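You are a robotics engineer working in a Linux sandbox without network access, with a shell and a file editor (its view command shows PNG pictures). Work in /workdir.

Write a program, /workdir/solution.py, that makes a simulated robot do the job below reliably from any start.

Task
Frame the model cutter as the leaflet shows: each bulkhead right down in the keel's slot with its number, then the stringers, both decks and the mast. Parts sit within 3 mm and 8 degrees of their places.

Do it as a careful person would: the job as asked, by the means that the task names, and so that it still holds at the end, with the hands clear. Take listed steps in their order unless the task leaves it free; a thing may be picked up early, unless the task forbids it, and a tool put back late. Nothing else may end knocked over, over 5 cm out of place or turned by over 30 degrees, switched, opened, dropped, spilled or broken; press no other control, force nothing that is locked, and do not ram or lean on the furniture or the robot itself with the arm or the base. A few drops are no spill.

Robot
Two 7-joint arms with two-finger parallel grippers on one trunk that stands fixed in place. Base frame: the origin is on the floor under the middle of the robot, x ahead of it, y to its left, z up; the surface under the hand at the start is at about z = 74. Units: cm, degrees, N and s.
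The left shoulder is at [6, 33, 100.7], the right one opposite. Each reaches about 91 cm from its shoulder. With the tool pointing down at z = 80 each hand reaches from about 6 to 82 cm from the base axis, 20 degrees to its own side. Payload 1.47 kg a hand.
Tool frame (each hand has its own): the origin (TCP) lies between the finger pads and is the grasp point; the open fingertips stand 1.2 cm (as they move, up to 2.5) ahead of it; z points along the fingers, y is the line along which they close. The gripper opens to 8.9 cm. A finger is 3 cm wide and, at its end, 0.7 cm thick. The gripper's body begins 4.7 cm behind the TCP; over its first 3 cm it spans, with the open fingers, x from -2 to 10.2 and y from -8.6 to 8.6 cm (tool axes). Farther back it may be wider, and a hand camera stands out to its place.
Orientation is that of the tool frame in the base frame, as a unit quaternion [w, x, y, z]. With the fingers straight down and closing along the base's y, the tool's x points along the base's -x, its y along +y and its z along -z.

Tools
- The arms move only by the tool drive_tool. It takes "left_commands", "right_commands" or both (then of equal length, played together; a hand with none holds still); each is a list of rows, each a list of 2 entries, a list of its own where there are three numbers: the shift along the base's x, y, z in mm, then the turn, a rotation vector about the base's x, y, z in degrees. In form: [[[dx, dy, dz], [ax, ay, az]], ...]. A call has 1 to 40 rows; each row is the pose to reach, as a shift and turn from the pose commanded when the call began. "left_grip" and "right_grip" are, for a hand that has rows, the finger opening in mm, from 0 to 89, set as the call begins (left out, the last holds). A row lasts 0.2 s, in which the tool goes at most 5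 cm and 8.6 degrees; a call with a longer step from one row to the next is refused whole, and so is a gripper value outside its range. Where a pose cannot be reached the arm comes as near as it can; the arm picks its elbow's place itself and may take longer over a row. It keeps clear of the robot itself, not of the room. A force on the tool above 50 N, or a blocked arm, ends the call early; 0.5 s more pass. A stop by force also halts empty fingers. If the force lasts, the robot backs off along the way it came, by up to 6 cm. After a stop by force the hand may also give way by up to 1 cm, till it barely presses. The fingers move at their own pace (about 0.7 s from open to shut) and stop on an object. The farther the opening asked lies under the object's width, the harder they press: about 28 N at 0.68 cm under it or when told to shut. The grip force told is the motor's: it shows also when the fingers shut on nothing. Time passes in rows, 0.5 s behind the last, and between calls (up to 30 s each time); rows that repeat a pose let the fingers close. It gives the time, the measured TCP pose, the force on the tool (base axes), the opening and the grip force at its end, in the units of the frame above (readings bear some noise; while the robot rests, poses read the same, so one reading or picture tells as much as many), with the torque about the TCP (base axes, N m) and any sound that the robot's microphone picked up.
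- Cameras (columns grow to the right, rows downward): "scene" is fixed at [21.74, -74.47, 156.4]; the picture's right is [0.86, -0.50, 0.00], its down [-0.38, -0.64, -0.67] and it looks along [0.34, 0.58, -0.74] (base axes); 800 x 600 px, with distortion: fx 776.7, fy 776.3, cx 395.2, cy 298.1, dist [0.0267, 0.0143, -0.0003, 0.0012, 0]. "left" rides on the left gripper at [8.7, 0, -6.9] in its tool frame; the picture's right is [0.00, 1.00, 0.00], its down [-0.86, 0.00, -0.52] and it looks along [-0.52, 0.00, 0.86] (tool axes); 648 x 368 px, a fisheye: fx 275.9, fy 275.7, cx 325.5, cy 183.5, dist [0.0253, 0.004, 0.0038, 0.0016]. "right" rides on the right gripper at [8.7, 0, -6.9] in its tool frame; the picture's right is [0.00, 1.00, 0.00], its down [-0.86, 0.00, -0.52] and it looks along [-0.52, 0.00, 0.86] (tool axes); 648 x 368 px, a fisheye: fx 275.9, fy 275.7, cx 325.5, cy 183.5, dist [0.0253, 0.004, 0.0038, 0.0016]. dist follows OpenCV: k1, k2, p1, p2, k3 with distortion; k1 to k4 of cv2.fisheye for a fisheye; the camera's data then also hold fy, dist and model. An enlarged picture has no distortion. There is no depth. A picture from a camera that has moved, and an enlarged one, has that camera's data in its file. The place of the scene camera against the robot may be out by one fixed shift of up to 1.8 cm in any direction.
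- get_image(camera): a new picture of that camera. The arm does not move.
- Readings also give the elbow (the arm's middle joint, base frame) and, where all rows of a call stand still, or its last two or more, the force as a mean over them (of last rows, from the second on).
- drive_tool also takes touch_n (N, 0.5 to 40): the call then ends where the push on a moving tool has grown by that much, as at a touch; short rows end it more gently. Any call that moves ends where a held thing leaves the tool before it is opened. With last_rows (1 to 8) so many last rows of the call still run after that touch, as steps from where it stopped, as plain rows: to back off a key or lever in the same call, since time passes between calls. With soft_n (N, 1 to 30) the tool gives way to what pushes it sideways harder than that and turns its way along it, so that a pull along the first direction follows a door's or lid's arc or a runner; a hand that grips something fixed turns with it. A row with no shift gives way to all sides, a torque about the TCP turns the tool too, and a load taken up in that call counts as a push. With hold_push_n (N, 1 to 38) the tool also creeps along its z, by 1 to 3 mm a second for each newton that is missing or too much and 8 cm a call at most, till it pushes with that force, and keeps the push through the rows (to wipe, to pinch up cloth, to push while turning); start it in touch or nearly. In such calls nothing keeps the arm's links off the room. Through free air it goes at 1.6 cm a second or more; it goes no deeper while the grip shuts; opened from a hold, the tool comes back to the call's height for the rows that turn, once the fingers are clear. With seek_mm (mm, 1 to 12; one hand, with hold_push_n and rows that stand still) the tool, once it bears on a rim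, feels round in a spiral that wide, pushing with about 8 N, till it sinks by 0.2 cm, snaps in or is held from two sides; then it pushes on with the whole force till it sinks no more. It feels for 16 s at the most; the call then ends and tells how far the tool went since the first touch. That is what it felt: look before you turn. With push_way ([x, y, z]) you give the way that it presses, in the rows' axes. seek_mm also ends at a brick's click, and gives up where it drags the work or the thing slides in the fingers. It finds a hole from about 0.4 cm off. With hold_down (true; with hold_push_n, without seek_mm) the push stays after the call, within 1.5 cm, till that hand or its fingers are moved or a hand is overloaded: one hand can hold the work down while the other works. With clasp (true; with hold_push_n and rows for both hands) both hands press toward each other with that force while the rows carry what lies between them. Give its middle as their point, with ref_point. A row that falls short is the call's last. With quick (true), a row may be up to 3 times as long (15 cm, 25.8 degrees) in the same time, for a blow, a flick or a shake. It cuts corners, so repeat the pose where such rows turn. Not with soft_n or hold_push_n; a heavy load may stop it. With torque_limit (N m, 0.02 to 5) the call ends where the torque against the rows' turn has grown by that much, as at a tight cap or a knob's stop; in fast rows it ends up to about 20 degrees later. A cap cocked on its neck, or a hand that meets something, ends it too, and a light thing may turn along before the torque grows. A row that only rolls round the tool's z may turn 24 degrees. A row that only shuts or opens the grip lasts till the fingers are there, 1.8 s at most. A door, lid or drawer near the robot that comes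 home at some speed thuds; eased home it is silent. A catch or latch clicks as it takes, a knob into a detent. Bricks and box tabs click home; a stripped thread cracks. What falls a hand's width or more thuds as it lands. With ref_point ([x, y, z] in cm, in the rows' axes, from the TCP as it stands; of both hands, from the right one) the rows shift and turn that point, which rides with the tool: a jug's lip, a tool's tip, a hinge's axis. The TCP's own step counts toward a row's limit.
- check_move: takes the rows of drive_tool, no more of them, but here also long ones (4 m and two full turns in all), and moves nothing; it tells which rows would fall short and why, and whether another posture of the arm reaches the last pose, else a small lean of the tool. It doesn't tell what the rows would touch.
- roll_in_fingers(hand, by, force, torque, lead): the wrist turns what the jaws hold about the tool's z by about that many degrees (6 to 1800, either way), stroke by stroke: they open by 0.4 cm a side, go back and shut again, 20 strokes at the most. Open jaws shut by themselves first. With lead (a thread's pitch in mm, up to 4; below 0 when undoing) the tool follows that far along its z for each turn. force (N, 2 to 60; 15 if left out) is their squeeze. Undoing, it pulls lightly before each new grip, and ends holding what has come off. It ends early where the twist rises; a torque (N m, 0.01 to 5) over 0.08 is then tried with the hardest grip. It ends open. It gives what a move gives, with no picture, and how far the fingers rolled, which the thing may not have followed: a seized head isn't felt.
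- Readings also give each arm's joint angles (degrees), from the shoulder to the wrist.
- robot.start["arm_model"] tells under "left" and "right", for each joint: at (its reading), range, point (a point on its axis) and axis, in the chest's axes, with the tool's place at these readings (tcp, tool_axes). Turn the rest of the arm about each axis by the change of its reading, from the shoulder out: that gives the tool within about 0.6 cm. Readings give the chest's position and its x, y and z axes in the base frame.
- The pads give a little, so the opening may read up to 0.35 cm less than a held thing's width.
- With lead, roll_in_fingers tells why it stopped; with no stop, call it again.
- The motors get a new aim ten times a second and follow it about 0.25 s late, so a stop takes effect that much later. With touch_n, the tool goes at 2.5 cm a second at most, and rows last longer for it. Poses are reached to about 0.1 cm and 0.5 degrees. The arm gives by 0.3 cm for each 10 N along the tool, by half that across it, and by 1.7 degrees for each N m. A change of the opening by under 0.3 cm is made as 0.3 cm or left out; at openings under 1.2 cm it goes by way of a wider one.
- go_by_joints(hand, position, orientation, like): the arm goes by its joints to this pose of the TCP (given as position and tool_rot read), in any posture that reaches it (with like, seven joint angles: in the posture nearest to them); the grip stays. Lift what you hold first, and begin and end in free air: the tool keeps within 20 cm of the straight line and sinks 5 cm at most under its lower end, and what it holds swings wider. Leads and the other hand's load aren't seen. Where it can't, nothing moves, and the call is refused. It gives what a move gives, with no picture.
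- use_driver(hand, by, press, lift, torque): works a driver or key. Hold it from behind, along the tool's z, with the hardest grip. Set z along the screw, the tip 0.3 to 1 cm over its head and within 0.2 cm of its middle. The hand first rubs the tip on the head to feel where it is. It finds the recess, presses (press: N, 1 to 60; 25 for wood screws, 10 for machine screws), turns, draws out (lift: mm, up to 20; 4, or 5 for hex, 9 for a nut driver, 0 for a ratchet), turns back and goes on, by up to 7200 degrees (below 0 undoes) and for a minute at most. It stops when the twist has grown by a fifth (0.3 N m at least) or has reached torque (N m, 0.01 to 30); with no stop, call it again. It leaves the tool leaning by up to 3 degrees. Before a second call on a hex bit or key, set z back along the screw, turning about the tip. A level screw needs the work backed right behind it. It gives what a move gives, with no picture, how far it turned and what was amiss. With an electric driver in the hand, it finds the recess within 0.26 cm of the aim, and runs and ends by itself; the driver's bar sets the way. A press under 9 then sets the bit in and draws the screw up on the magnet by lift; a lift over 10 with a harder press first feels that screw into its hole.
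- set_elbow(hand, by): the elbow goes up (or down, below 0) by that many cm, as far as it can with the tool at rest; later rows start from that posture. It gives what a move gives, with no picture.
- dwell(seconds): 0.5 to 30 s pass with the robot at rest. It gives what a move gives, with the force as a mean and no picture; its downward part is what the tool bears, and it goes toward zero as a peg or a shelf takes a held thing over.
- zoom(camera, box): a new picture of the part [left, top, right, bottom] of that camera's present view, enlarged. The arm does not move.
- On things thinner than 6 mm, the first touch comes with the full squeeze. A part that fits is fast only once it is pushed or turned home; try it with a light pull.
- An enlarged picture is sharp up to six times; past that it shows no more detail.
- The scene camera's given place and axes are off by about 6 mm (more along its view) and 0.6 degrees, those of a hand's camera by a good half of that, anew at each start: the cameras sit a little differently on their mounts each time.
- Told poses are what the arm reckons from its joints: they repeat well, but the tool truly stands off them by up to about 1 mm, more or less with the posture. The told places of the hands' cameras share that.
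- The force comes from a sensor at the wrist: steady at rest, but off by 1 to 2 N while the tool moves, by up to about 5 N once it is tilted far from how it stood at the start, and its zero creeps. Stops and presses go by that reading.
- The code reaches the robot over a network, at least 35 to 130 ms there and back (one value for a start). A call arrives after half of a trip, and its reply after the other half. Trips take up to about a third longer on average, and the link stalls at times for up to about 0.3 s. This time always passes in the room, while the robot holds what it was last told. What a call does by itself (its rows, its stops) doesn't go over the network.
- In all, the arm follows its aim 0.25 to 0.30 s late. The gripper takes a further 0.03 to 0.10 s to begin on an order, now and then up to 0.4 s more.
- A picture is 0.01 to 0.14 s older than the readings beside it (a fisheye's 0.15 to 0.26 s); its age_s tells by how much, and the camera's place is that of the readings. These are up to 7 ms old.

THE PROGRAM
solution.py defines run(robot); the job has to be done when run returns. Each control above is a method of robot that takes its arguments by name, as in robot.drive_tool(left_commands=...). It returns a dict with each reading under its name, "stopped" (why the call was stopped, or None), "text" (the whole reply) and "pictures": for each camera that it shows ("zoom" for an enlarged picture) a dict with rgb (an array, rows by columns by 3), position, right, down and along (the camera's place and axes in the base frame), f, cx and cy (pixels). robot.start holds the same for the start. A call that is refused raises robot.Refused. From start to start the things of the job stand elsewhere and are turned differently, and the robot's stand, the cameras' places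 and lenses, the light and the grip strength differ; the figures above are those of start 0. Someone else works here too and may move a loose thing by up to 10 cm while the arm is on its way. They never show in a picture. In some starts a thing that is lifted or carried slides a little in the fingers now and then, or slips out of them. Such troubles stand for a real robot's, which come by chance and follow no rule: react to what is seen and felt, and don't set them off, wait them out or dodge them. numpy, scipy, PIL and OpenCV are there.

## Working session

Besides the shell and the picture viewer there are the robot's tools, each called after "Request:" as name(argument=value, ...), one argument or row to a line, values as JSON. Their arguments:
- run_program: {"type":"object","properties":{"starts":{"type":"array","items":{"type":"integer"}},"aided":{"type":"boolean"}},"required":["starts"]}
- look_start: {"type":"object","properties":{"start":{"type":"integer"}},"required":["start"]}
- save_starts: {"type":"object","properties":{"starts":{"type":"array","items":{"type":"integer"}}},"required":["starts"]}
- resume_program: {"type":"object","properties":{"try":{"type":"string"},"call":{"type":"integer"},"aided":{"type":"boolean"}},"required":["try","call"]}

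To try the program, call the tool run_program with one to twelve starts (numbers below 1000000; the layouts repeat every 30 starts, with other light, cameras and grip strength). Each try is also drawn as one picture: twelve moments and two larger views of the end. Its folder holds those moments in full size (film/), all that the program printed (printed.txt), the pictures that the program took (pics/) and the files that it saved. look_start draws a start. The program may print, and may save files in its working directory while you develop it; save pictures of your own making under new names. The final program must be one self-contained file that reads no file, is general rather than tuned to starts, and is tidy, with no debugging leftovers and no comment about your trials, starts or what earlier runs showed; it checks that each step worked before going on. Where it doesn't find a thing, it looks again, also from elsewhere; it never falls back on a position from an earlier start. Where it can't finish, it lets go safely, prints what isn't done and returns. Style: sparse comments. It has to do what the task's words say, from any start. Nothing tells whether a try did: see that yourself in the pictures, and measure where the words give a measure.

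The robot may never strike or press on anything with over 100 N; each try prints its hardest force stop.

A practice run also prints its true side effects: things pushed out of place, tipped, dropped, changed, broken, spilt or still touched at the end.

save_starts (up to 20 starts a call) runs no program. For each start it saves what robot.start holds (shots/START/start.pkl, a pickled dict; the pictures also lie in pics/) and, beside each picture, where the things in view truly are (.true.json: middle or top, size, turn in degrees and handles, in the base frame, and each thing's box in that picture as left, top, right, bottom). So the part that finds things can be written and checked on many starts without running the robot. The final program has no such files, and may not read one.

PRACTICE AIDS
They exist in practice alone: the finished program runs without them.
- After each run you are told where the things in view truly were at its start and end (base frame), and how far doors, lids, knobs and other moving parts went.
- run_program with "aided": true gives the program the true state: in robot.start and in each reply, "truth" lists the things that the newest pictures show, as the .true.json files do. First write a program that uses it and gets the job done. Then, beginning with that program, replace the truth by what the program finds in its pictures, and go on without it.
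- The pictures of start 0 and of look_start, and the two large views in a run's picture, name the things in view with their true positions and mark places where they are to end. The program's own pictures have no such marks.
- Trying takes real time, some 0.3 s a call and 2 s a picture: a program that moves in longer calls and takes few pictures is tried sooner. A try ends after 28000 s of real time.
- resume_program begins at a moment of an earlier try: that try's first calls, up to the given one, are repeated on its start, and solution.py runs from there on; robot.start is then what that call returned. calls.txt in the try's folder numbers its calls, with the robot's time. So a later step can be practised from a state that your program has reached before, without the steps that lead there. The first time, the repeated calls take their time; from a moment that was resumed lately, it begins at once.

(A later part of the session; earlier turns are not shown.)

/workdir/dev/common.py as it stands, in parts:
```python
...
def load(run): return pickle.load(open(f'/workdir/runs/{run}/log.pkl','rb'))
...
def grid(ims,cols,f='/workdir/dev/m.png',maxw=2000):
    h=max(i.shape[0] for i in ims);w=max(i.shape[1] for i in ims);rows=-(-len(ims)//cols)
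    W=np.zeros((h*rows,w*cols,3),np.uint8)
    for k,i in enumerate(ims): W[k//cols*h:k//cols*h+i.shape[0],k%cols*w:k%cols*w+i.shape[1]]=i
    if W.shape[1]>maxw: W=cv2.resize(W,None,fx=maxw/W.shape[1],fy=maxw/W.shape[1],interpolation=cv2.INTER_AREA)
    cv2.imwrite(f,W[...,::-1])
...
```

Request:
run_program(
  starts=[0,1,3,5,7,8,13,14,16,22,24,27],
)

```text
start 0: the program ran to its end; ended at 17 s after 11 calls; force stops 0; side effects: none; picture: runs/008_start0/film.png
truly, at the start (base frame, cm): cutter keel middle [56.5, -9.3, 78.6], turned -95.0 degrees; number one bulkhead middle [32.6, -10.3, 77.6], turned -97.0 degrees; number two bulkhead middle [42.1, -11.4, 78.1], turned -97.0 degrees; number three bulkhead middle [38.7, 0.9, 78.0], turned -97.0 degrees; number four bulkhead middle [36.0, -22.5, 78.0], turned -97.0 degrees; number five bulkhead middle [40.8, -23.1, 78.0], turned -97.0 degrees; number six bulkhead middle [34.0, 1.5, 78.0], turned -97.0 degrees; number seven bulkhead middle [43.5, 0.3, 77.9], turned -97.0 degrees; number eight bulkhead middle [31.2, -22.0, 78.1], turned -97.0 degrees; number nine bulkhead middle [37.4, -10.8, 77.5], turned -97.0 degrees; stringer middle [49.3, 19.6, 74.7], turned -17.0 degrees; stringer middle [73.3, -37.1, 74.7], turned -24.0 degrees; pointed fore deck middle [33.3, 14.0, 74.9], turned -19.0 degrees; blunt aft deck middle [42.2, -39.5, 74.9], turned -123.0 degrees; wooden mast middle [39.9, -30.2, 82.3], turned 83.0 degrees; bulkhead rack middle [37.2, -12.3, 75.7], turned -97.0 degrees
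truly, at the end (base frame, cm): cutter keel middle [56.5, -9.3, 78.6], turned -95.0 degrees; number one bulkhead middle [32.6, -10.3, 77.6], turned -97.0 degrees; number two bulkhead middle [42.1, -11.4, 78.1], turned -97.0 degrees; number three bulkhead middle [38.7, 0.9, 78.0], turned -97.0 degrees; number four bulkhead middle [36.0, -22.5, 78.0], turned -97.0 degrees; number five bulkhead middle [40.8, -23.1, 78.0], turned -97.0 degrees; number six bulkhead middle [34.0, 1.5, 78.0], turned -97.0 degrees; number seven bulkhead middle [43.5, 0.3, 77.9], turned -97.0 degrees; number eight bulkhead middle [31.2, -22.0, 78.1], turned -97.0 degrees; number nine bulkhead middle [37.4, -10.8, 77.5], turned -97.0 degrees; stringer middle [49.3, 19.6, 74.7], turned -17.0 degrees; stringer middle [73.3, -37.1, 74.7], turned -24.0 degrees; pointed fore deck middle [33.3, 14.0, 74.9], turned -19.0 degrees; blunt aft deck middle [42.2, -39.5, 74.9], turned -123.0 degrees; wooden mast middle [39.9, -30.2, 82.3], turned 83.0 degrees; mast middle [49.2, 29.8, 80.5], turned -90.0 degrees
16.9 [-18.  -27.3  -0.7 124.3  -0.3  82.9 -18.5] [ 25.9 -13.3   0.5 127.3 -15.5  44.6  35.4] [-2.29, -30.41, 129.18]

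start 1: the program ran to its end; ended at 17 s after 11 calls; force stops 0; side effects: none; picture: runs/008_start1/film.png
truly, at the start (base frame, cm): cutter keel middle [62.5, -15.5, 78.6], turned -95.0 degrees; number one bulkhead middle [40.0, -15.7, 77.6], turned -90.0 degrees; number two bulkhead middle [49.6, -15.7, 78.1], turned -90.0 degrees; number three bulkhead middle [44.8, -3.9, 78.0], turned -90.0 degrees; number four bulkhead middle [44.8, -27.5, 78.0], turned -90.0 degrees; number five bulkhead middle [49.6, -27.5, 78.0], turned -90.0 degrees; number six bulkhead middle [40.0, -3.9, 78.0], turned -90.0 degrees; number seven bulkhead middle [49.6, -3.9, 77.9], turned -90.0 degrees; number eight bulkhead middle [40.0, -27.5, 78.1], turned -90.0 degrees; number nine bulkhead middle [44.8, -15.7, 77.5], turned -90.0 degrees; stringer middle [70.4, 17.5, 74.7], turned 175.0 degrees; stringer middle [64.4, -46.2, 74.7], turned -16.0 degrees; pointed fore deck middle [38.6, 10.2, 74.9], turned 36.0 degrees; blunt aft deck middle [39.4, -42.8, 74.9], turned -6.0 degrees; wooden mast middle [49.6, -34.7, 82.3], turned 90.0 degrees; mast middle [49.4, 24.8, 80.5], turned -90.0 degrees
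truly, at the end (base frame, cm): cutter keel middle [62.5, -15.5, 78.6], turned -95.0 degrees; number one bulkhead middle [40.0, -15.7, 77.6], turned -90.0 degrees; number two bulkhead middle [49.6, -15.7, 78.1], turned -90.0 degrees; number three bulkhead middle [44.8, -3.9, 78.0], turned -90.0 degrees; number four bulkhead middle [44.8, -27.5, 78.0], turned -90.0 degrees; number five bulkhead middle [49.6, -27.5, 78.0], turned -90.0 degrees; number six bulkhead middle [40.0, -3.9, 78.0], turned -90.0 degrees; number seven bulkhead middle [49.6, -3.9, 77.9], turned -90.0 degrees; number eight bulkhead middle [40.0, -27.5, 78.1], turned -90.0 degrees; number nine bulkhead middle [44.8, -15.7, 77.5], turned -90.0 degrees; stringer middle [70.4, 17.5, 74.7], turned 175.0 degrees; stringer middle [64.4, -46.2, 74.7], turned -16.0 degrees; pointed fore deck middle [38.6, 10.2, 74.9], turned 36.0 degrees; blunt aft deck middle [39.4, -42.8, 74.9], turned -6.0 degrees; wooden mast middle [49.6, -34.7, 82.3], turned 90.0 degrees; mast middle [49.4, 24.8, 80.5], turned -90.0 degrees
16.6 [-18.  -27.2  -0.8 124.2  -0.3  82.9 -18.4] [ 26.7 -13.5  -0.2 127.6 -15.9  44.4  35.9] [-2.29, -30.39, 129.2]

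start 3: the program ran to its end; ended at 16 s after 11 calls; force stops 0; side effects: none; picture: runs/008_start3/film.png
truly, at the start (base frame, cm): cutter keel middle [63.9, -22.2, 78.6], turned -90.0 degrees; number one bulkhead middle [38.2, -19.5, 77.6], turned -79.0 degrees; number two bulkhead middle [47.6, -17.5, 78.1], turned -79.0 degrees; number three bulkhead middle [40.5, -6.9, 78.0], turned -79.0 degrees; number four bulkhead middle [45.2, -30.1, 78.0], turned -79.0 degrees; number five bulkhead middle [49.9, -29.1, 78.0], turned -79.0 degrees; number six bulkhead middle [35.8, -7.9, 78.0], turned -79.0 degrees; number seven bulkhead middle [45.2, -6.0, 77.9], turned -79.0 degrees; number eight bulkhead middle [40.5, -31.0, 78.1], turned -79.0 degrees; number nine bulkhead middle [42.9, -18.5, 77.5], turned -79.0 degrees; stringer middle [73.2, 6.6, 74.7], turned 164.0 degrees; stringer middle [55.9, -49.4, 74.7], turned -161.0 degrees; pointed fore deck middle [49.4, 7.4, 74.9], turned 111.0 degrees; blunt aft deck middle [40.5, -46.1, 74.9], turned 176.0 degrees; wooden mast middle [51.4, -36.2, 82.3], turned 101.0 degrees; mast middle [49.4, 19.8, 80.5], turned -90.0 degrees
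truly, at the end (base frame, cm): cutter keel middle [63.9, -22.2, 78.6], turned -90.0 degrees; number one bulkhead middle [38.2, -19.5, 77.6], turned -79.0 degrees; number two bulkhead middle [47.6, -17.5, 78.1], turned -79.0 degrees; number three bulkhead middle [40.5, -6.9, 78.0], turned -79.0 degrees; number four bulkhead middle [45.2, -30.1, 78.0], turned -79.0 degrees; number five bulkhead middle [49.9, -29.1, 78.0], turned -79.0 degrees; number six bulkhead middle [35.8, -7.9, 78.0], turned -79.0 degrees; number seven bulkhead middle [45.2, -6.0, 77.9], turned -79.0 degrees; number eight bulkhead middle [40.5, -31.0, 78.1], turned -79.0 degrees; number nine bulkhead middle [42.9, -18.5, 77.5], turned -79.0 degrees; stringer middle [73.2, 6.6, 74.7], turned 164.0 degrees; stringer middle [55.9, -49.4, 74.7], turned -161.0 degrees; pointed fore deck middle [49.4, 7.4, 74.9], turned 111.0 degrees; blunt aft deck middle [40.5, -46.1, 74.9], turned 176.0 degrees; wooden mast middle [51.4, -36.2, 82.3], turned 101.0 degrees; mast middle [49.4, 19.8, 80.5], turned -90.0 degrees
16.1 [-17.7 -27.2  -1.  124.2  -0.3  83.  -18.7] [ 26.1 -13.5   0.2 127.6 -15.7  44.4  35.8] [-2.29, -30.41, 129.2]

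start 5: the program ran to its end; ended at 17 s after 11 calls; force stops 0; side effects: none; picture: runs/008_start5/film.png
truly, at the start (base frame, cm): cutter keel middle [56.0, -10.9, 78.6], turned -92.0 degrees; number one bulkhead middle [31.4, -4.1, 77.6], turned -99.0 degrees; number two bulkhead middle [40.9, -5.6, 78.1], turned -99.0 degrees; number three bulkhead middle [38.0, 6.8, 78.0], turned -99.0 degrees; number four bulkhead middle [34.3, -16.5, 78.0], turned -99.0 degrees; number five bulkhead middle [39.0, -17.2, 78.0], turned -99.0 degrees; number six bulkhead middle [33.2, 7.6, 78.0], turned -99.0 degrees; number seven bulkhead middle [42.7, 6.1, 77.9], turned -99.0 degrees; number eight bulkhead middle [29.6, -15.7, 78.1], turned -99.0 degrees; number nine bulkhead middle [36.1, -4.8, 77.5], turned -99.0 degrees; stringer middle [58.6, 17.2, 74.7], turned -17.0 degrees; stringer middle [64.4, -40.7, 74.7], turned 169.0 degrees; pointed fore deck middle [41.9, 20.7, 74.9], turned -145.0 degrees; blunt aft deck middle [37.3, -35.8, 74.9], turned -59.0 degrees; wooden mast middle [37.9, -24.3, 82.3], turned 81.0 degrees; mast middle [44.4, 29.8, 80.5], turned -90.0 degrees
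truly, at the end (base frame, cm): cutter keel middle [56.0, -10.9, 78.6], turned -92.0 degrees; number one bulkhead middle [31.4, -4.1, 77.6], turned -99.0 degrees; number two bulkhead middle [40.9, -5.6, 78.1], turned -99.0 degrees; number three bulkhead middle [38.0, 6.8, 78.0], turned -99.0 degrees; number four bulkhead middle [34.3, -16.5, 78.0], turned -99.0 degrees; number five bulkhead middle [39.0, -17.2, 78.0], turned -99.0 degrees; number six bulkhead middle [33.2, 7.6, 78.0], turned -99.0 degrees; number seven bulkhead middle [42.7, 6.1, 77.9], turned -99.0 degrees; number eight bulkhead middle [29.6, -15.7, 78.1], turned -99.0 degrees; number nine bulkhead middle [36.1, -4.8, 77.5], turned -99.0 degrees; stringer middle [58.6, 17.2, 74.7], turned -17.0 degrees; stringer middle [64.4, -40.7, 74.7], turned 169.0 degrees; pointed fore deck middle [41.9, 20.7, 74.9], turned -145.0 degrees; blunt aft deck middle [37.3, -35.8, 74.9], turned -59.0 degrees; wooden mast middle [37.9, -24.3, 82.3], turned 81.0 degrees; mast middle [49.2, 29.8, 80.5], turned -90.0 degrees
16.8 [-17.9 -27.2  -0.9 124.2  -0.4  83.  -18.7] [ 26.6 -13.3   0.  127.4 -16.1  44.5  36.1] [-2.31, -30.4, 129.22]

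start 7: the program ran to its end; ended at 15 s after 11 calls; force stops 0; side effects: none; picture: runs/008_start7/film.png
truly, at the start (base frame, cm): cutter keel middle [57.8, -21.6, 78.6], turned -90.0 degrees; number one bulkhead middle [34.8, -20.8, 77.6], turned -91.0 degrees; number two bulkhead middle [44.4, -21.0, 78.1], turned -91.0 degrees; number three bulkhead middle [39.9, -9.1, 78.0], turned -91.0 degrees; number four bulkhead middle [39.4, -32.7, 78.0], turned -91.0 degrees; number five bulkhead middle [44.2, -32.8, 78.0], turned -91.0 degrees; number six bulkhead middle [35.1, -9.0, 78.0], turned -91.0 degrees; number seven bulkhead middle [44.7, -9.2, 77.9], turned -91.0 degrees; number eight bulkhead middle [34.6, -32.6, 78.1], turned -91.0 degrees; number nine bulkhead middle [39.6, -20.9, 77.5], turned -91.0 degrees; stringer middle [53.2, 11.3, 74.7], turned 169.0 degrees; stringer middle [63.9, -47.1, 74.7], turned 9.0 degrees; pointed fore deck middle [35.3, 4.6, 74.9], turned 28.0 degrees; blunt aft deck middle [37.6, -52.3, 74.9], turned -82.0 degrees; wooden mast middle [44.0, -40.0, 82.3], turned 89.0 degrees; mast middle [44.4, 19.8, 80.5], turned -90.0 degrees
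truly, at the end (base frame, cm): cutter keel middle [57.8, -21.6, 78.6], turned -90.0 degrees; number one bulkhead middle [34.8, -20.8, 77.6], turned -91.0 degrees; number two bulkhead middle [44.4, -21.0, 78.1], turned -91.0 degrees; number three bulkhead middle [39.9, -9.1, 78.0], turned -91.0 degrees; number four bulkhead middle [39.4, -32.7, 78.0], turned -91.0 degrees; number five bulkhead middle [44.2, -32.8, 78.0], turned -91.0 degrees; number six bulkhead middle [35.1, -9.0, 78.0], turned -91.0 degrees; number seven bulkhead middle [44.7, -9.2, 77.9], turned -91.0 degrees; number eight bulkhead middle [34.6, -32.6, 78.1], turned -91.0 degrees; number nine bulkhead middle [39.6, -20.9, 77.5], turned -91.0 degrees; stringer middle [53.2, 11.3, 74.7], turned 169.0 degrees; stringer middle [63.9, -47.1, 74.7], turned 9.0 degrees; pointed fore deck middle [35.3, 4.6, 74.9], turned 28.0 degrees; blunt aft deck middle [37.6, -52.3, 74.9], turned -82.0 degrees; wooden mast middle [44.0, -40.0, 82.3], turned 89.0 degrees; mast middle [49.2, 19.8, 80.5], turned -90.0 degrees
14.7 [-18.1 -27.2  -0.7 124.1  -0.2  83.  -18.6] [ 26.  -13.2   0.5 127.4 -15.7  44.4  35.9] [-2.31, -30.4, 129.2]

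start 8: the program ran to its end; ended at 16 s after 11 calls; force stops 0; side effects: none; picture: runs/008_start8/film.png
truly, at the start (base frame, cm): cutter keel middle [50.7, -16.5, 78.6], turned -86.0 degrees; number one bulkhead middle [26.9, -13.2, 77.6], turned -85.0 degrees; number two bulkhead middle [36.4, -12.3, 78.1], turned -85.0 degrees; number three bulkhead middle [30.6, -1.0, 78.0], turned -85.0 degrees; number four bulkhead middle [32.7, -24.5, 78.0], turned -85.0 degrees; number five bulkhead middle [37.5, -24.1, 78.0], turned -85.0 degrees; number six bulkhead middle [25.8, -1.4, 78.0], turned -85.0 degrees; number seven bulkhead middle [35.4, -0.6, 77.9], turned -85.0 degrees; number eight bulkhead middle [27.9, -24.9, 78.1], turned -85.0 degrees; number nine bulkhead middle [31.6, -12.7, 77.5], turned -85.0 degrees; stringer middle [52.4, 15.5, 74.7], turned 167.0 degrees; stringer middle [33.4, -47.7, 74.7], turned 178.0 degrees; pointed fore deck middle [34.8, 13.4, 74.9], turned -29.0 degrees; blunt aft deck middle [35.2, -40.8, 74.9], turned -89.0 degrees; wooden mast middle [38.1, -31.2, 82.3], turned 95.0 degrees; mast middle [44.2, 24.8, 80.5], turned -90.0 degrees
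truly, at the end (base frame, cm): cutter keel middle [50.7, -16.5, 78.6], turned -86.0 degrees; number one bulkhead middle [26.9, -13.2, 77.6], turned -85.0 degrees; number two bulkhead middle [36.4, -12.3, 78.1], turned -85.0 degrees; number three bulkhead middle [30.6, -1.0, 78.0], turned -85.0 degrees; number four bulkhead middle [32.7, -24.5, 78.0], turned -85.0 degrees; number five bulkhead middle [37.5, -24.1, 78.0], turned -85.0 degrees; number six bulkhead middle [25.8, -1.4, 78.0], turned -85.0 degrees; number seven bulkhead middle [35.4, -0.6, 77.9], turned -85.0 degrees; number eight bulkhead middle [27.9, -24.9, 78.1], turned -85.0 degrees; number nine bulkhead middle [31.6, -12.7, 77.5], turned -85.0 degrees; stringer middle [52.4, 15.5, 74.7], turned 167.0 degrees; stringer middle [33.4, -47.7, 74.7], turned 178.0 degrees; pointed fore deck middle [34.8, 13.4, 74.9], turned -29.0 degrees; blunt aft deck middle [35.2, -40.8, 74.9], turned -89.0 degrees; wooden mast middle [38.1, -31.2, 82.3], turned 95.0 degrees; mast middle [44.2, 24.8, 80.5], turned -90.0 degrees
16.1 [-18.  -27.2  -0.7 124.2  -0.4  83.  -18.8] [ 26.7 -13.5  -0.3 127.7 -15.4  44.1  35.5] [-2.29, -30.42, 129.18]

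start 13: the program ran to its end; ended at 17 s after 11 calls; force stops 0; side effects: none; picture: runs/008_start13/film.png
truly, at the start (base frame, cm): cutter keel middle [57.7, -8.3, 78.6], turned 89.0 degrees; number one bulkhead middle [31.8, -11.8, 77.6], turned -80.0 degrees; number two bulkhead middle [41.3, -10.1, 78.1], turned -80.0 degrees; number three bulkhead middle [34.4, 0.6, 78.0], turned -80.0 degrees; number four bulkhead middle [38.6, -22.6, 78.0], turned -80.0 degrees; number five bulkhead middle [43.4, -21.7, 78.0], turned -80.0 degrees; number six bulkhead middle [29.7, -0.2, 78.0], turned -80.0 degrees; number seven bulkhead middle [39.2, 1.5, 77.9], turned -80.0 degrees; number eight bulkhead middle [33.9, -23.5, 78.1], turned -80.0 degrees; number nine bulkhead middle [36.5, -11.0, 77.5], turned -80.0 degrees; stringer middle [50.6, 21.4, 74.7], turned -161.0 degrees; stringer middle [48.5, -39.7, 74.7], turned -160.0 degrees; pointed fore deck middle [33.6, 22.3, 74.9], turned 165.0 degrees; blunt aft deck middle [31.5, -38.2, 74.9], turned -76.0 degrees; wooden mast middle [44.6, -28.8, 82.3], turned 100.0 degrees; bulkhead rack middle [36.8, -12.4, 75.7], turned -80.0 degrees
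truly, at the end (base frame, cm): cutter keel middle [57.7, -8.3, 78.6], turned 89.0 degrees; number one bulkhead middle [31.8, -11.8, 77.6], turned -80.0 degrees; number two bulkhead middle [41.3, -10.1, 78.1], turned -80.0 degrees; number three bulkhead middle [34.4, 0.6, 78.0], turned -80.0 degrees; number four bulkhead middle [38.6, -22.6, 78.0], turned -80.0 degrees; number five bulkhead middle [43.4, -21.7, 78.0], turned -80.0 degrees; number six bulkhead middle [29.7, -0.2, 78.0], turned -80.0 degrees; number seven bulkhead middle [39.2, 1.5, 77.9], turned -80.0 degrees; number eight bulkhead middle [33.9, -23.5, 78.1], turned -80.0 degrees; number nine bulkhead middle [36.5, -11.0, 77.5], turned -80.0 degrees; stringer middle [50.6, 21.4, 74.7], turned -161.0 degrees; stringer middle [48.5, -39.7, 74.7], turned -160.0 degrees; pointed fore deck middle [33.6, 22.3, 74.9], turned 165.0 degrees; blunt aft deck middle [31.5, -38.2, 74.9], turned -76.0 degrees; wooden mast middle [44.6, -28.8, 82.3], turned 100.0 degrees; mast middle [49.2, 29.8, 80.5], turned -90.0 degrees
16.8 [-17.9 -27.1  -0.9 124.1  -0.3  83.  -18.6] [ 25.7 -13.3   0.5 127.3 -15.2  44.4  35.2] [-2.3, -30.39, 129.19]

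start 14: the program ran to its end; ended at 16 s after 11 calls; force stops 0; side effects: none; picture: runs/008_start14/film.png
truly, at the start (base frame, cm): cutter keel middle [69.3, -9.2, 78.6], turned -87.0 degrees; number one bulkhead middle [46.4, -9.6, 77.6], turned -88.0 degrees; number two bulkhead middle [56.0, -9.2, 78.1], turned -88.0 degrees; number three bulkhead middle [50.7, 2.4, 78.0], turned -88.0 degrees; number four bulkhead middle [51.7, -21.2, 78.0], turned -88.0 degrees; number five bulkhead middle [56.5, -21.0, 78.0], turned -88.0 degrees; number six bulkhead middle [45.9, 2.2, 78.0], turned -88.0 degrees; number seven bulkhead middle [55.5, 2.6, 77.9], turned -88.0 degrees; number eight bulkhead middle [46.9, -21.4, 78.1], turned -88.0 degrees; number nine bulkhead middle [51.2, -9.4, 77.5], turned -88.0 degrees; stringer middle [65.1, 19.9, 74.7], turned 27.0 degrees; stringer middle [77.0, -35.2, 74.7], turned -178.0 degrees; pointed fore deck middle [43.7, 16.8, 74.9], turned 61.0 degrees; blunt aft deck middle [42.2, -40.0, 74.9], turned -105.0 degrees; wooden mast middle [56.8, -28.2, 82.3], turned 92.0 degrees; bulkhead rack middle [51.2, -10.8, 75.7], turned -88.0 degrees
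truly, at the end (base frame, cm): cutter keel middle [69.3, -9.2, 78.6], turned -87.0 degrees; number one bulkhead middle [46.4, -9.6, 77.6], turned -88.0 degrees; number two bulkhead middle [56.0, -9.2, 78.1], turned -88.0 degrees; number three bulkhead middle [50.7, 2.4, 78.0], turned -88.0 degrees; number four bulkhead middle [51.7, -21.2, 78.0], turned -88.0 degrees; number five bulkhead middle [56.5, -21.0, 78.0], turned -88.0 degrees; number six bulkhead middle [45.9, 2.2, 78.0], turned -88.0 degrees; number seven bulkhead middle [55.5, 2.6, 77.9], turned -88.0 degrees; number eight bulkhead middle [46.9, -21.4, 78.1], turned -88.0 degrees; number nine bulkhead middle [51.2, -9.4, 77.5], turned -88.0 degrees; stringer middle [65.1, 19.9, 74.7], turned 27.0 degrees; stringer middle [77.0, -35.2, 74.7], turned -178.0 degrees; pointed fore deck middle [43.7, 16.8, 74.9], turned 61.0 degrees; blunt aft deck middle [42.2, -40.0, 74.9], turned -105.0 degrees; wooden mast middle [56.8, -28.2, 82.3], turned 92.0 degrees; safety goggles middle [20.0, -65.0, 98.7], turned -180.0 degrees
15.6 [-18.  -27.3  -0.8 124.3  -0.4  82.9 -18.6] [ 25.9 -13.2   0.4 127.2 -15.2  44.4  35.2] [-2.4, -30.42, 129.1]

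start 16: the program ran to its end; ended at 16 s after 11 calls; force stops 0; side effects: none; picture: runs/008_start16/film.png
truly, at the start (base frame, cm): cutter keel middle [51.6, -16.7, 78.6], turned -88.0 degrees; number one bulkhead middle [25.9, -14.5, 77.6], turned -92.0 degrees; number two bulkhead middle [35.5, -14.9, 78.1], turned -92.0 degrees; number three bulkhead middle [31.1, -2.9, 78.0], turned -92.0 degrees; number four bulkhead middle [30.3, -26.5, 78.0], turned -92.0 degrees; number five bulkhead middle [35.1, -26.7, 78.0], turned -92.0 degrees; number six bulkhead middle [26.3, -2.8, 78.0], turned -92.0 degrees; number seven bulkhead middle [35.8, -3.1, 77.9], turned -92.0 degrees; number eight bulkhead middle [25.5, -26.3, 78.1], turned -92.0 degrees; number nine bulkhead middle [30.7, -14.7, 77.5], turned -92.0 degrees; stringer middle [42.0, 17.0, 74.7], turned -11.0 degrees; stringer middle [49.4, -44.2, 74.7], turned 0.0 degrees; pointed fore deck middle [26.5, 12.4, 74.9], turned -174.0 degrees; blunt aft deck middle [27.0, -41.2, 74.9], turned -97.0 degrees; wooden mast middle [34.8, -33.8, 82.3], turned 88.0 degrees; mast middle [39.4, 24.8, 80.5], turned -90.0 degrees
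truly, at the end (base frame, cm): cutter keel middle [51.6, -16.7, 78.6], turned -88.0 degrees; number one bulkhead middle [25.9, -14.5, 77.6], turned -92.0 degrees; number two bulkhead middle [35.5, -14.9, 78.1], turned -92.0 degrees; number three bulkhead middle [31.1, -2.9, 78.0], turned -92.0 degrees; number four bulkhead middle [30.3, -26.5, 78.0], turned -92.0 degrees; number five bulkhead middle [35.1, -26.7, 78.0], turned -92.0 degrees; number six bulkhead middle [26.3, -2.8, 78.0], turned -92.0 degrees; number seven bulkhead middle [35.8, -3.1, 77.9], turned -92.0 degrees; number eight bulkhead middle [25.5, -26.3, 78.1], turned -92.0 degrees; number nine bulkhead middle [30.7, -14.7, 77.5], turned -92.0 degrees; stringer middle [42.0, 17.0, 74.7], turned -11.0 degrees; stringer middle [49.4, -44.2, 74.7], turned 0.0 degrees; pointed fore deck middle [26.5, 12.4, 74.9], turned -174.0 degrees; blunt aft deck middle [27.0, -41.2, 74.9], turned -97.0 degrees; wooden mast middle [34.8, -33.8, 82.3], turned 88.0 degrees; mast middle [44.2, 24.8, 80.5], turned -90.0 degrees
15.7 [-18.2 -27.2  -0.6 124.2  -0.3  83.  -18.7] [ 26.3 -13.    0.1 127.1 -15.5  44.4  35.5] [-2.31, -30.3, 129.21]

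start 22: the program ran to its end; ended at 16 s after 11 calls; force stops 0; side effects: none; picture: runs/008_start22/film.png
truly, at the start (base frame, cm): cutter keel middle [66.3, -21.4, 78.6], turned -86.0 degrees; number one bulkhead middle [42.9, -16.4, 77.6], turned -94.0 degrees; number two bulkhead middle [52.5, -17.1, 78.1], turned -94.0 degrees; number three bulkhead middle [48.5, -5.0, 78.0], turned -94.0 degrees; number four bulkhead middle [46.8, -28.5, 78.0], turned -94.0 degrees; number five bulkhead middle [51.6, -28.9, 78.0], turned -94.0 degrees; number six bulkhead middle [43.7, -4.6, 78.0], turned -94.0 degrees; number seven bulkhead middle [53.3, -5.3, 77.9], turned -94.0 degrees; number eight bulkhead middle [42.0, -28.2, 78.1], turned -94.0 degrees; number nine bulkhead middle [47.7, -16.7, 77.5], turned -94.0 degrees; stringer middle [71.1, 12.8, 74.7], turned 136.0 degrees; stringer middle [68.9, -48.4, 74.7], turned 173.0 degrees; pointed fore deck middle [52.2, 8.7, 74.9], turned -42.0 degrees; blunt aft deck middle [39.6, -44.7, 74.9], turned -161.0 degrees; wooden mast middle [51.1, -36.0, 82.3], turned 86.0 degrees; mast middle [54.4, 19.8, 80.5], turned -90.0 degrees
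truly, at the end (base frame, cm): cutter keel middle [66.3, -21.4, 78.6], turned -86.0 degrees; number one bulkhead middle [42.9, -16.4, 77.6], turned -94.0 degrees; number two bulkhead middle [52.5, -17.1, 78.1], turned -94.0 degrees; number three bulkhead middle [48.5, -5.0, 78.0], turned -94.0 degrees; number four bulkhead middle [46.8, -28.5, 78.0], turned -94.0 degrees; number five bulkhead middle [51.6, -28.9, 78.0], turned -94.0 degrees; number six bulkhead middle [43.7, -4.6, 78.0], turned -94.0 degrees; number seven bulkhead middle [53.3, -5.3, 77.9], turned -94.0 degrees; number eight bulkhead middle [42.0, -28.2, 78.1], turned -94.0 degrees; number nine bulkhead middle [47.7, -16.7, 77.5], turned -94.0 degrees; stringer middle [71.1, 12.8, 74.7], turned 136.0 degrees; stringer middle [68.9, -48.4, 74.7], turned 173.0 degrees; pointed fore deck middle [52.2, 8.7, 74.9], turned -42.0 degrees; blunt aft deck middle [39.6, -44.7, 74.9], turned -161.0 degrees; wooden mast middle [51.1, -36.0, 82.3], turned 86.0 degrees; mast middle [54.4, 19.8, 80.5], turned -90.0 degrees
16.2 [-17.7 -27.   -1.  124.   -0.4  83.2 -18.6] [ 26.  -13.3   0.5 127.3 -15.6  44.3  35.5] [-2.31, -30.5, 129.2]

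start 24: the program ran to its end; ended at 17 s after 11 calls; force stops 0; side effects: none; picture: runs/008_start24/film.png
truly, at the start (base frame, cm): cutter keel middle [66.6, -12.2, 78.6], turned -90.0 degrees; number one bulkhead middle [44.7, -9.8, 77.6], turned -97.0 degrees; number two bulkhead middle [54.2, -11.0, 78.1], turned -97.0 degrees; number three bulkhead middle [50.9, 1.3, 78.0], turned -97.0 degrees; number four bulkhead middle [48.0, -22.1, 78.0], turned -97.0 degrees; number five bulkhead middle [52.7, -22.7, 78.0], turned -97.0 degrees; number six bulkhead middle [46.1, 1.9, 78.0], turned -97.0 degrees; number seven bulkhead middle [55.7, 0.7, 77.9], turned -97.0 degrees; number eight bulkhead middle [43.2, -21.5, 78.1], turned -97.0 degrees; number nine bulkhead middle [49.4, -10.4, 77.5], turned -97.0 degrees; stringer middle [74.6, 19.6, 74.7], turned -48.0 degrees; stringer middle [74.9, -39.2, 74.7], turned 16.0 degrees; pointed fore deck middle [46.8, 20.3, 74.9], turned 26.0 degrees; blunt aft deck middle [45.9, -38.7, 74.9], turned 28.0 degrees; wooden mast middle [51.8, -29.8, 82.3], turned 83.0 degrees; mast middle [54.4, 29.8, 80.5], turned -90.0 degrees
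truly, at the end (base frame, cm): cutter keel middle [66.6, -12.2, 78.6], turned -90.0 degrees; number one bulkhead middle [44.7, -9.8, 77.6], turned -97.0 degrees; number two bulkhead middle [54.2, -11.0, 78.1], turned -97.0 degrees; number three bulkhead middle [50.9, 1.3, 78.0], turned -97.0 degrees; number four bulkhead middle [48.0, -22.1, 78.0], turned -97.0 degrees; number five bulkhead middle [52.7, -22.7, 78.0], turned -97.0 degrees; number six bulkhead middle [46.1, 1.9, 78.0], turned -97.0 degrees; number seven bulkhead middle [55.7, 0.7, 77.9], turned -97.0 degrees; number eight bulkhead middle [43.2, -21.5, 78.1], turned -97.0 degrees; number nine bulkhead middle [49.4, -10.4, 77.5], turned -97.0 degrees; stringer middle [74.6, 19.6, 74.7], turned -48.0 degrees; stringer middle [74.9, -39.2, 74.7], turned 16.0 degrees; pointed fore deck middle [46.8, 20.3, 74.9], turned 26.0 degrees; blunt aft deck middle [45.9, -38.7, 74.9], turned 28.0 degrees; wooden mast middle [51.8, -29.8, 82.3], turned 83.0 degrees; safety goggles middle [20.0, -65.0, 98.7], turned -180.0 degrees
16.7 [-17.8 -27.1  -0.9 124.1  -0.4  83.  -18.4] [ 26.1 -13.1   0.3 127.2 -15.2  44.4  35.2] [-2.31, -30.41, 129.2]

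start 27: the program ran to its end; ended at 17 s after 11 calls; force stops 0; side effects: none; picture: runs/008_start27/film.png
truly, at the start (base frame, cm): cutter keel middle [56.9, -13.6, 78.6], turned -96.0 degrees; number one bulkhead middle [32.9, -9.3, 77.6], turned -90.0 degrees; number two bulkhead middle [42.5, -9.2, 78.1], turned -90.0 degrees; number three bulkhead middle [37.6, 2.6, 78.0], turned -90.0 degrees; number four bulkhead middle [37.8, -21.0, 78.0], turned -90.0 degrees; number five bulkhead middle [42.6, -21.0, 78.0], turned -90.0 degrees; number six bulkhead middle [32.8, 2.5, 78.0], turned -90.0 degrees; number seven bulkhead middle [42.4, 2.6, 77.9], turned -90.0 degrees; number eight bulkhead middle [33.0, -21.1, 78.1], turned -90.0 degrees; number nine bulkhead middle [37.7, -9.2, 77.5], turned -90.0 degrees; stringer middle [56.8, 22.1, 74.7], turned -87.0 degrees; stringer middle [53.7, -41.6, 74.7], turned 24.0 degrees; pointed fore deck middle [30.3, 17.1, 74.9], turned 7.0 degrees; blunt aft deck middle [38.3, -38.0, 74.9], turned -157.0 degrees; wooden mast middle [42.6, -28.2, 82.3], turned 90.0 degrees; mast middle [44.4, 29.8, 80.5], turned -90.0 degrees
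truly, at the end (base frame, cm): cutter keel middle [56.9, -13.6, 78.6], turned -96.0 degrees; number one bulkhead middle [32.9, -9.3, 77.6], turned -90.0 degrees; number two bulkhead middle [42.5, -9.2, 78.1], turned -90.0 degrees; number three bulkhead middle [37.6, 2.6, 78.0], turned -90.0 degrees; number four bulkhead middle [37.8, -21.0, 78.0], turned -90.0 degrees; number five bulkhead middle [42.6, -21.0, 78.0], turned -90.0 degrees; number six bulkhead middle [32.8, 2.5, 78.0], turned -90.0 degrees; number seven bulkhead middle [42.4, 2.6, 77.9], turned -90.0 degrees; number eight bulkhead middle [33.0, -21.1, 78.1], turned -90.0 degrees; number nine bulkhead middle [37.7, -9.2, 77.5], turned -90.0 degrees; stringer middle [56.8, 22.1, 74.7], turned -87.0 degrees; stringer middle [53.7, -41.6, 74.7], turned 24.0 degrees; pointed fore deck middle [30.3, 17.1, 74.9], turned 7.0 degrees; blunt aft deck middle [38.3, -38.0, 74.9], turned -157.0 degrees; wooden mast middle [42.6, -28.2, 82.3], turned 90.0 degrees; mast middle [49.2, 29.8, 80.5], turned -90.0 degrees
16.6 [-18.2 -27.1  -0.5 124.1  -0.4  83.  -18.8] [ 26.3 -13.2   0.1 127.1 -15.8  44.6  35.7] [-2.29, -30.31, 129.19]
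```

```bash
cd /workdir; cat > dev/t.py <<'E'
exec(open('/workdir/dev/common.py').read())
ims=[]
for s in (0,8,13,24,27):
    for e in load(f'008_start{s}'): ims.append(e['pic']['rgb'])
grid(ims,3)
E
python3 dev/t.py
```

```text
(no output)
```

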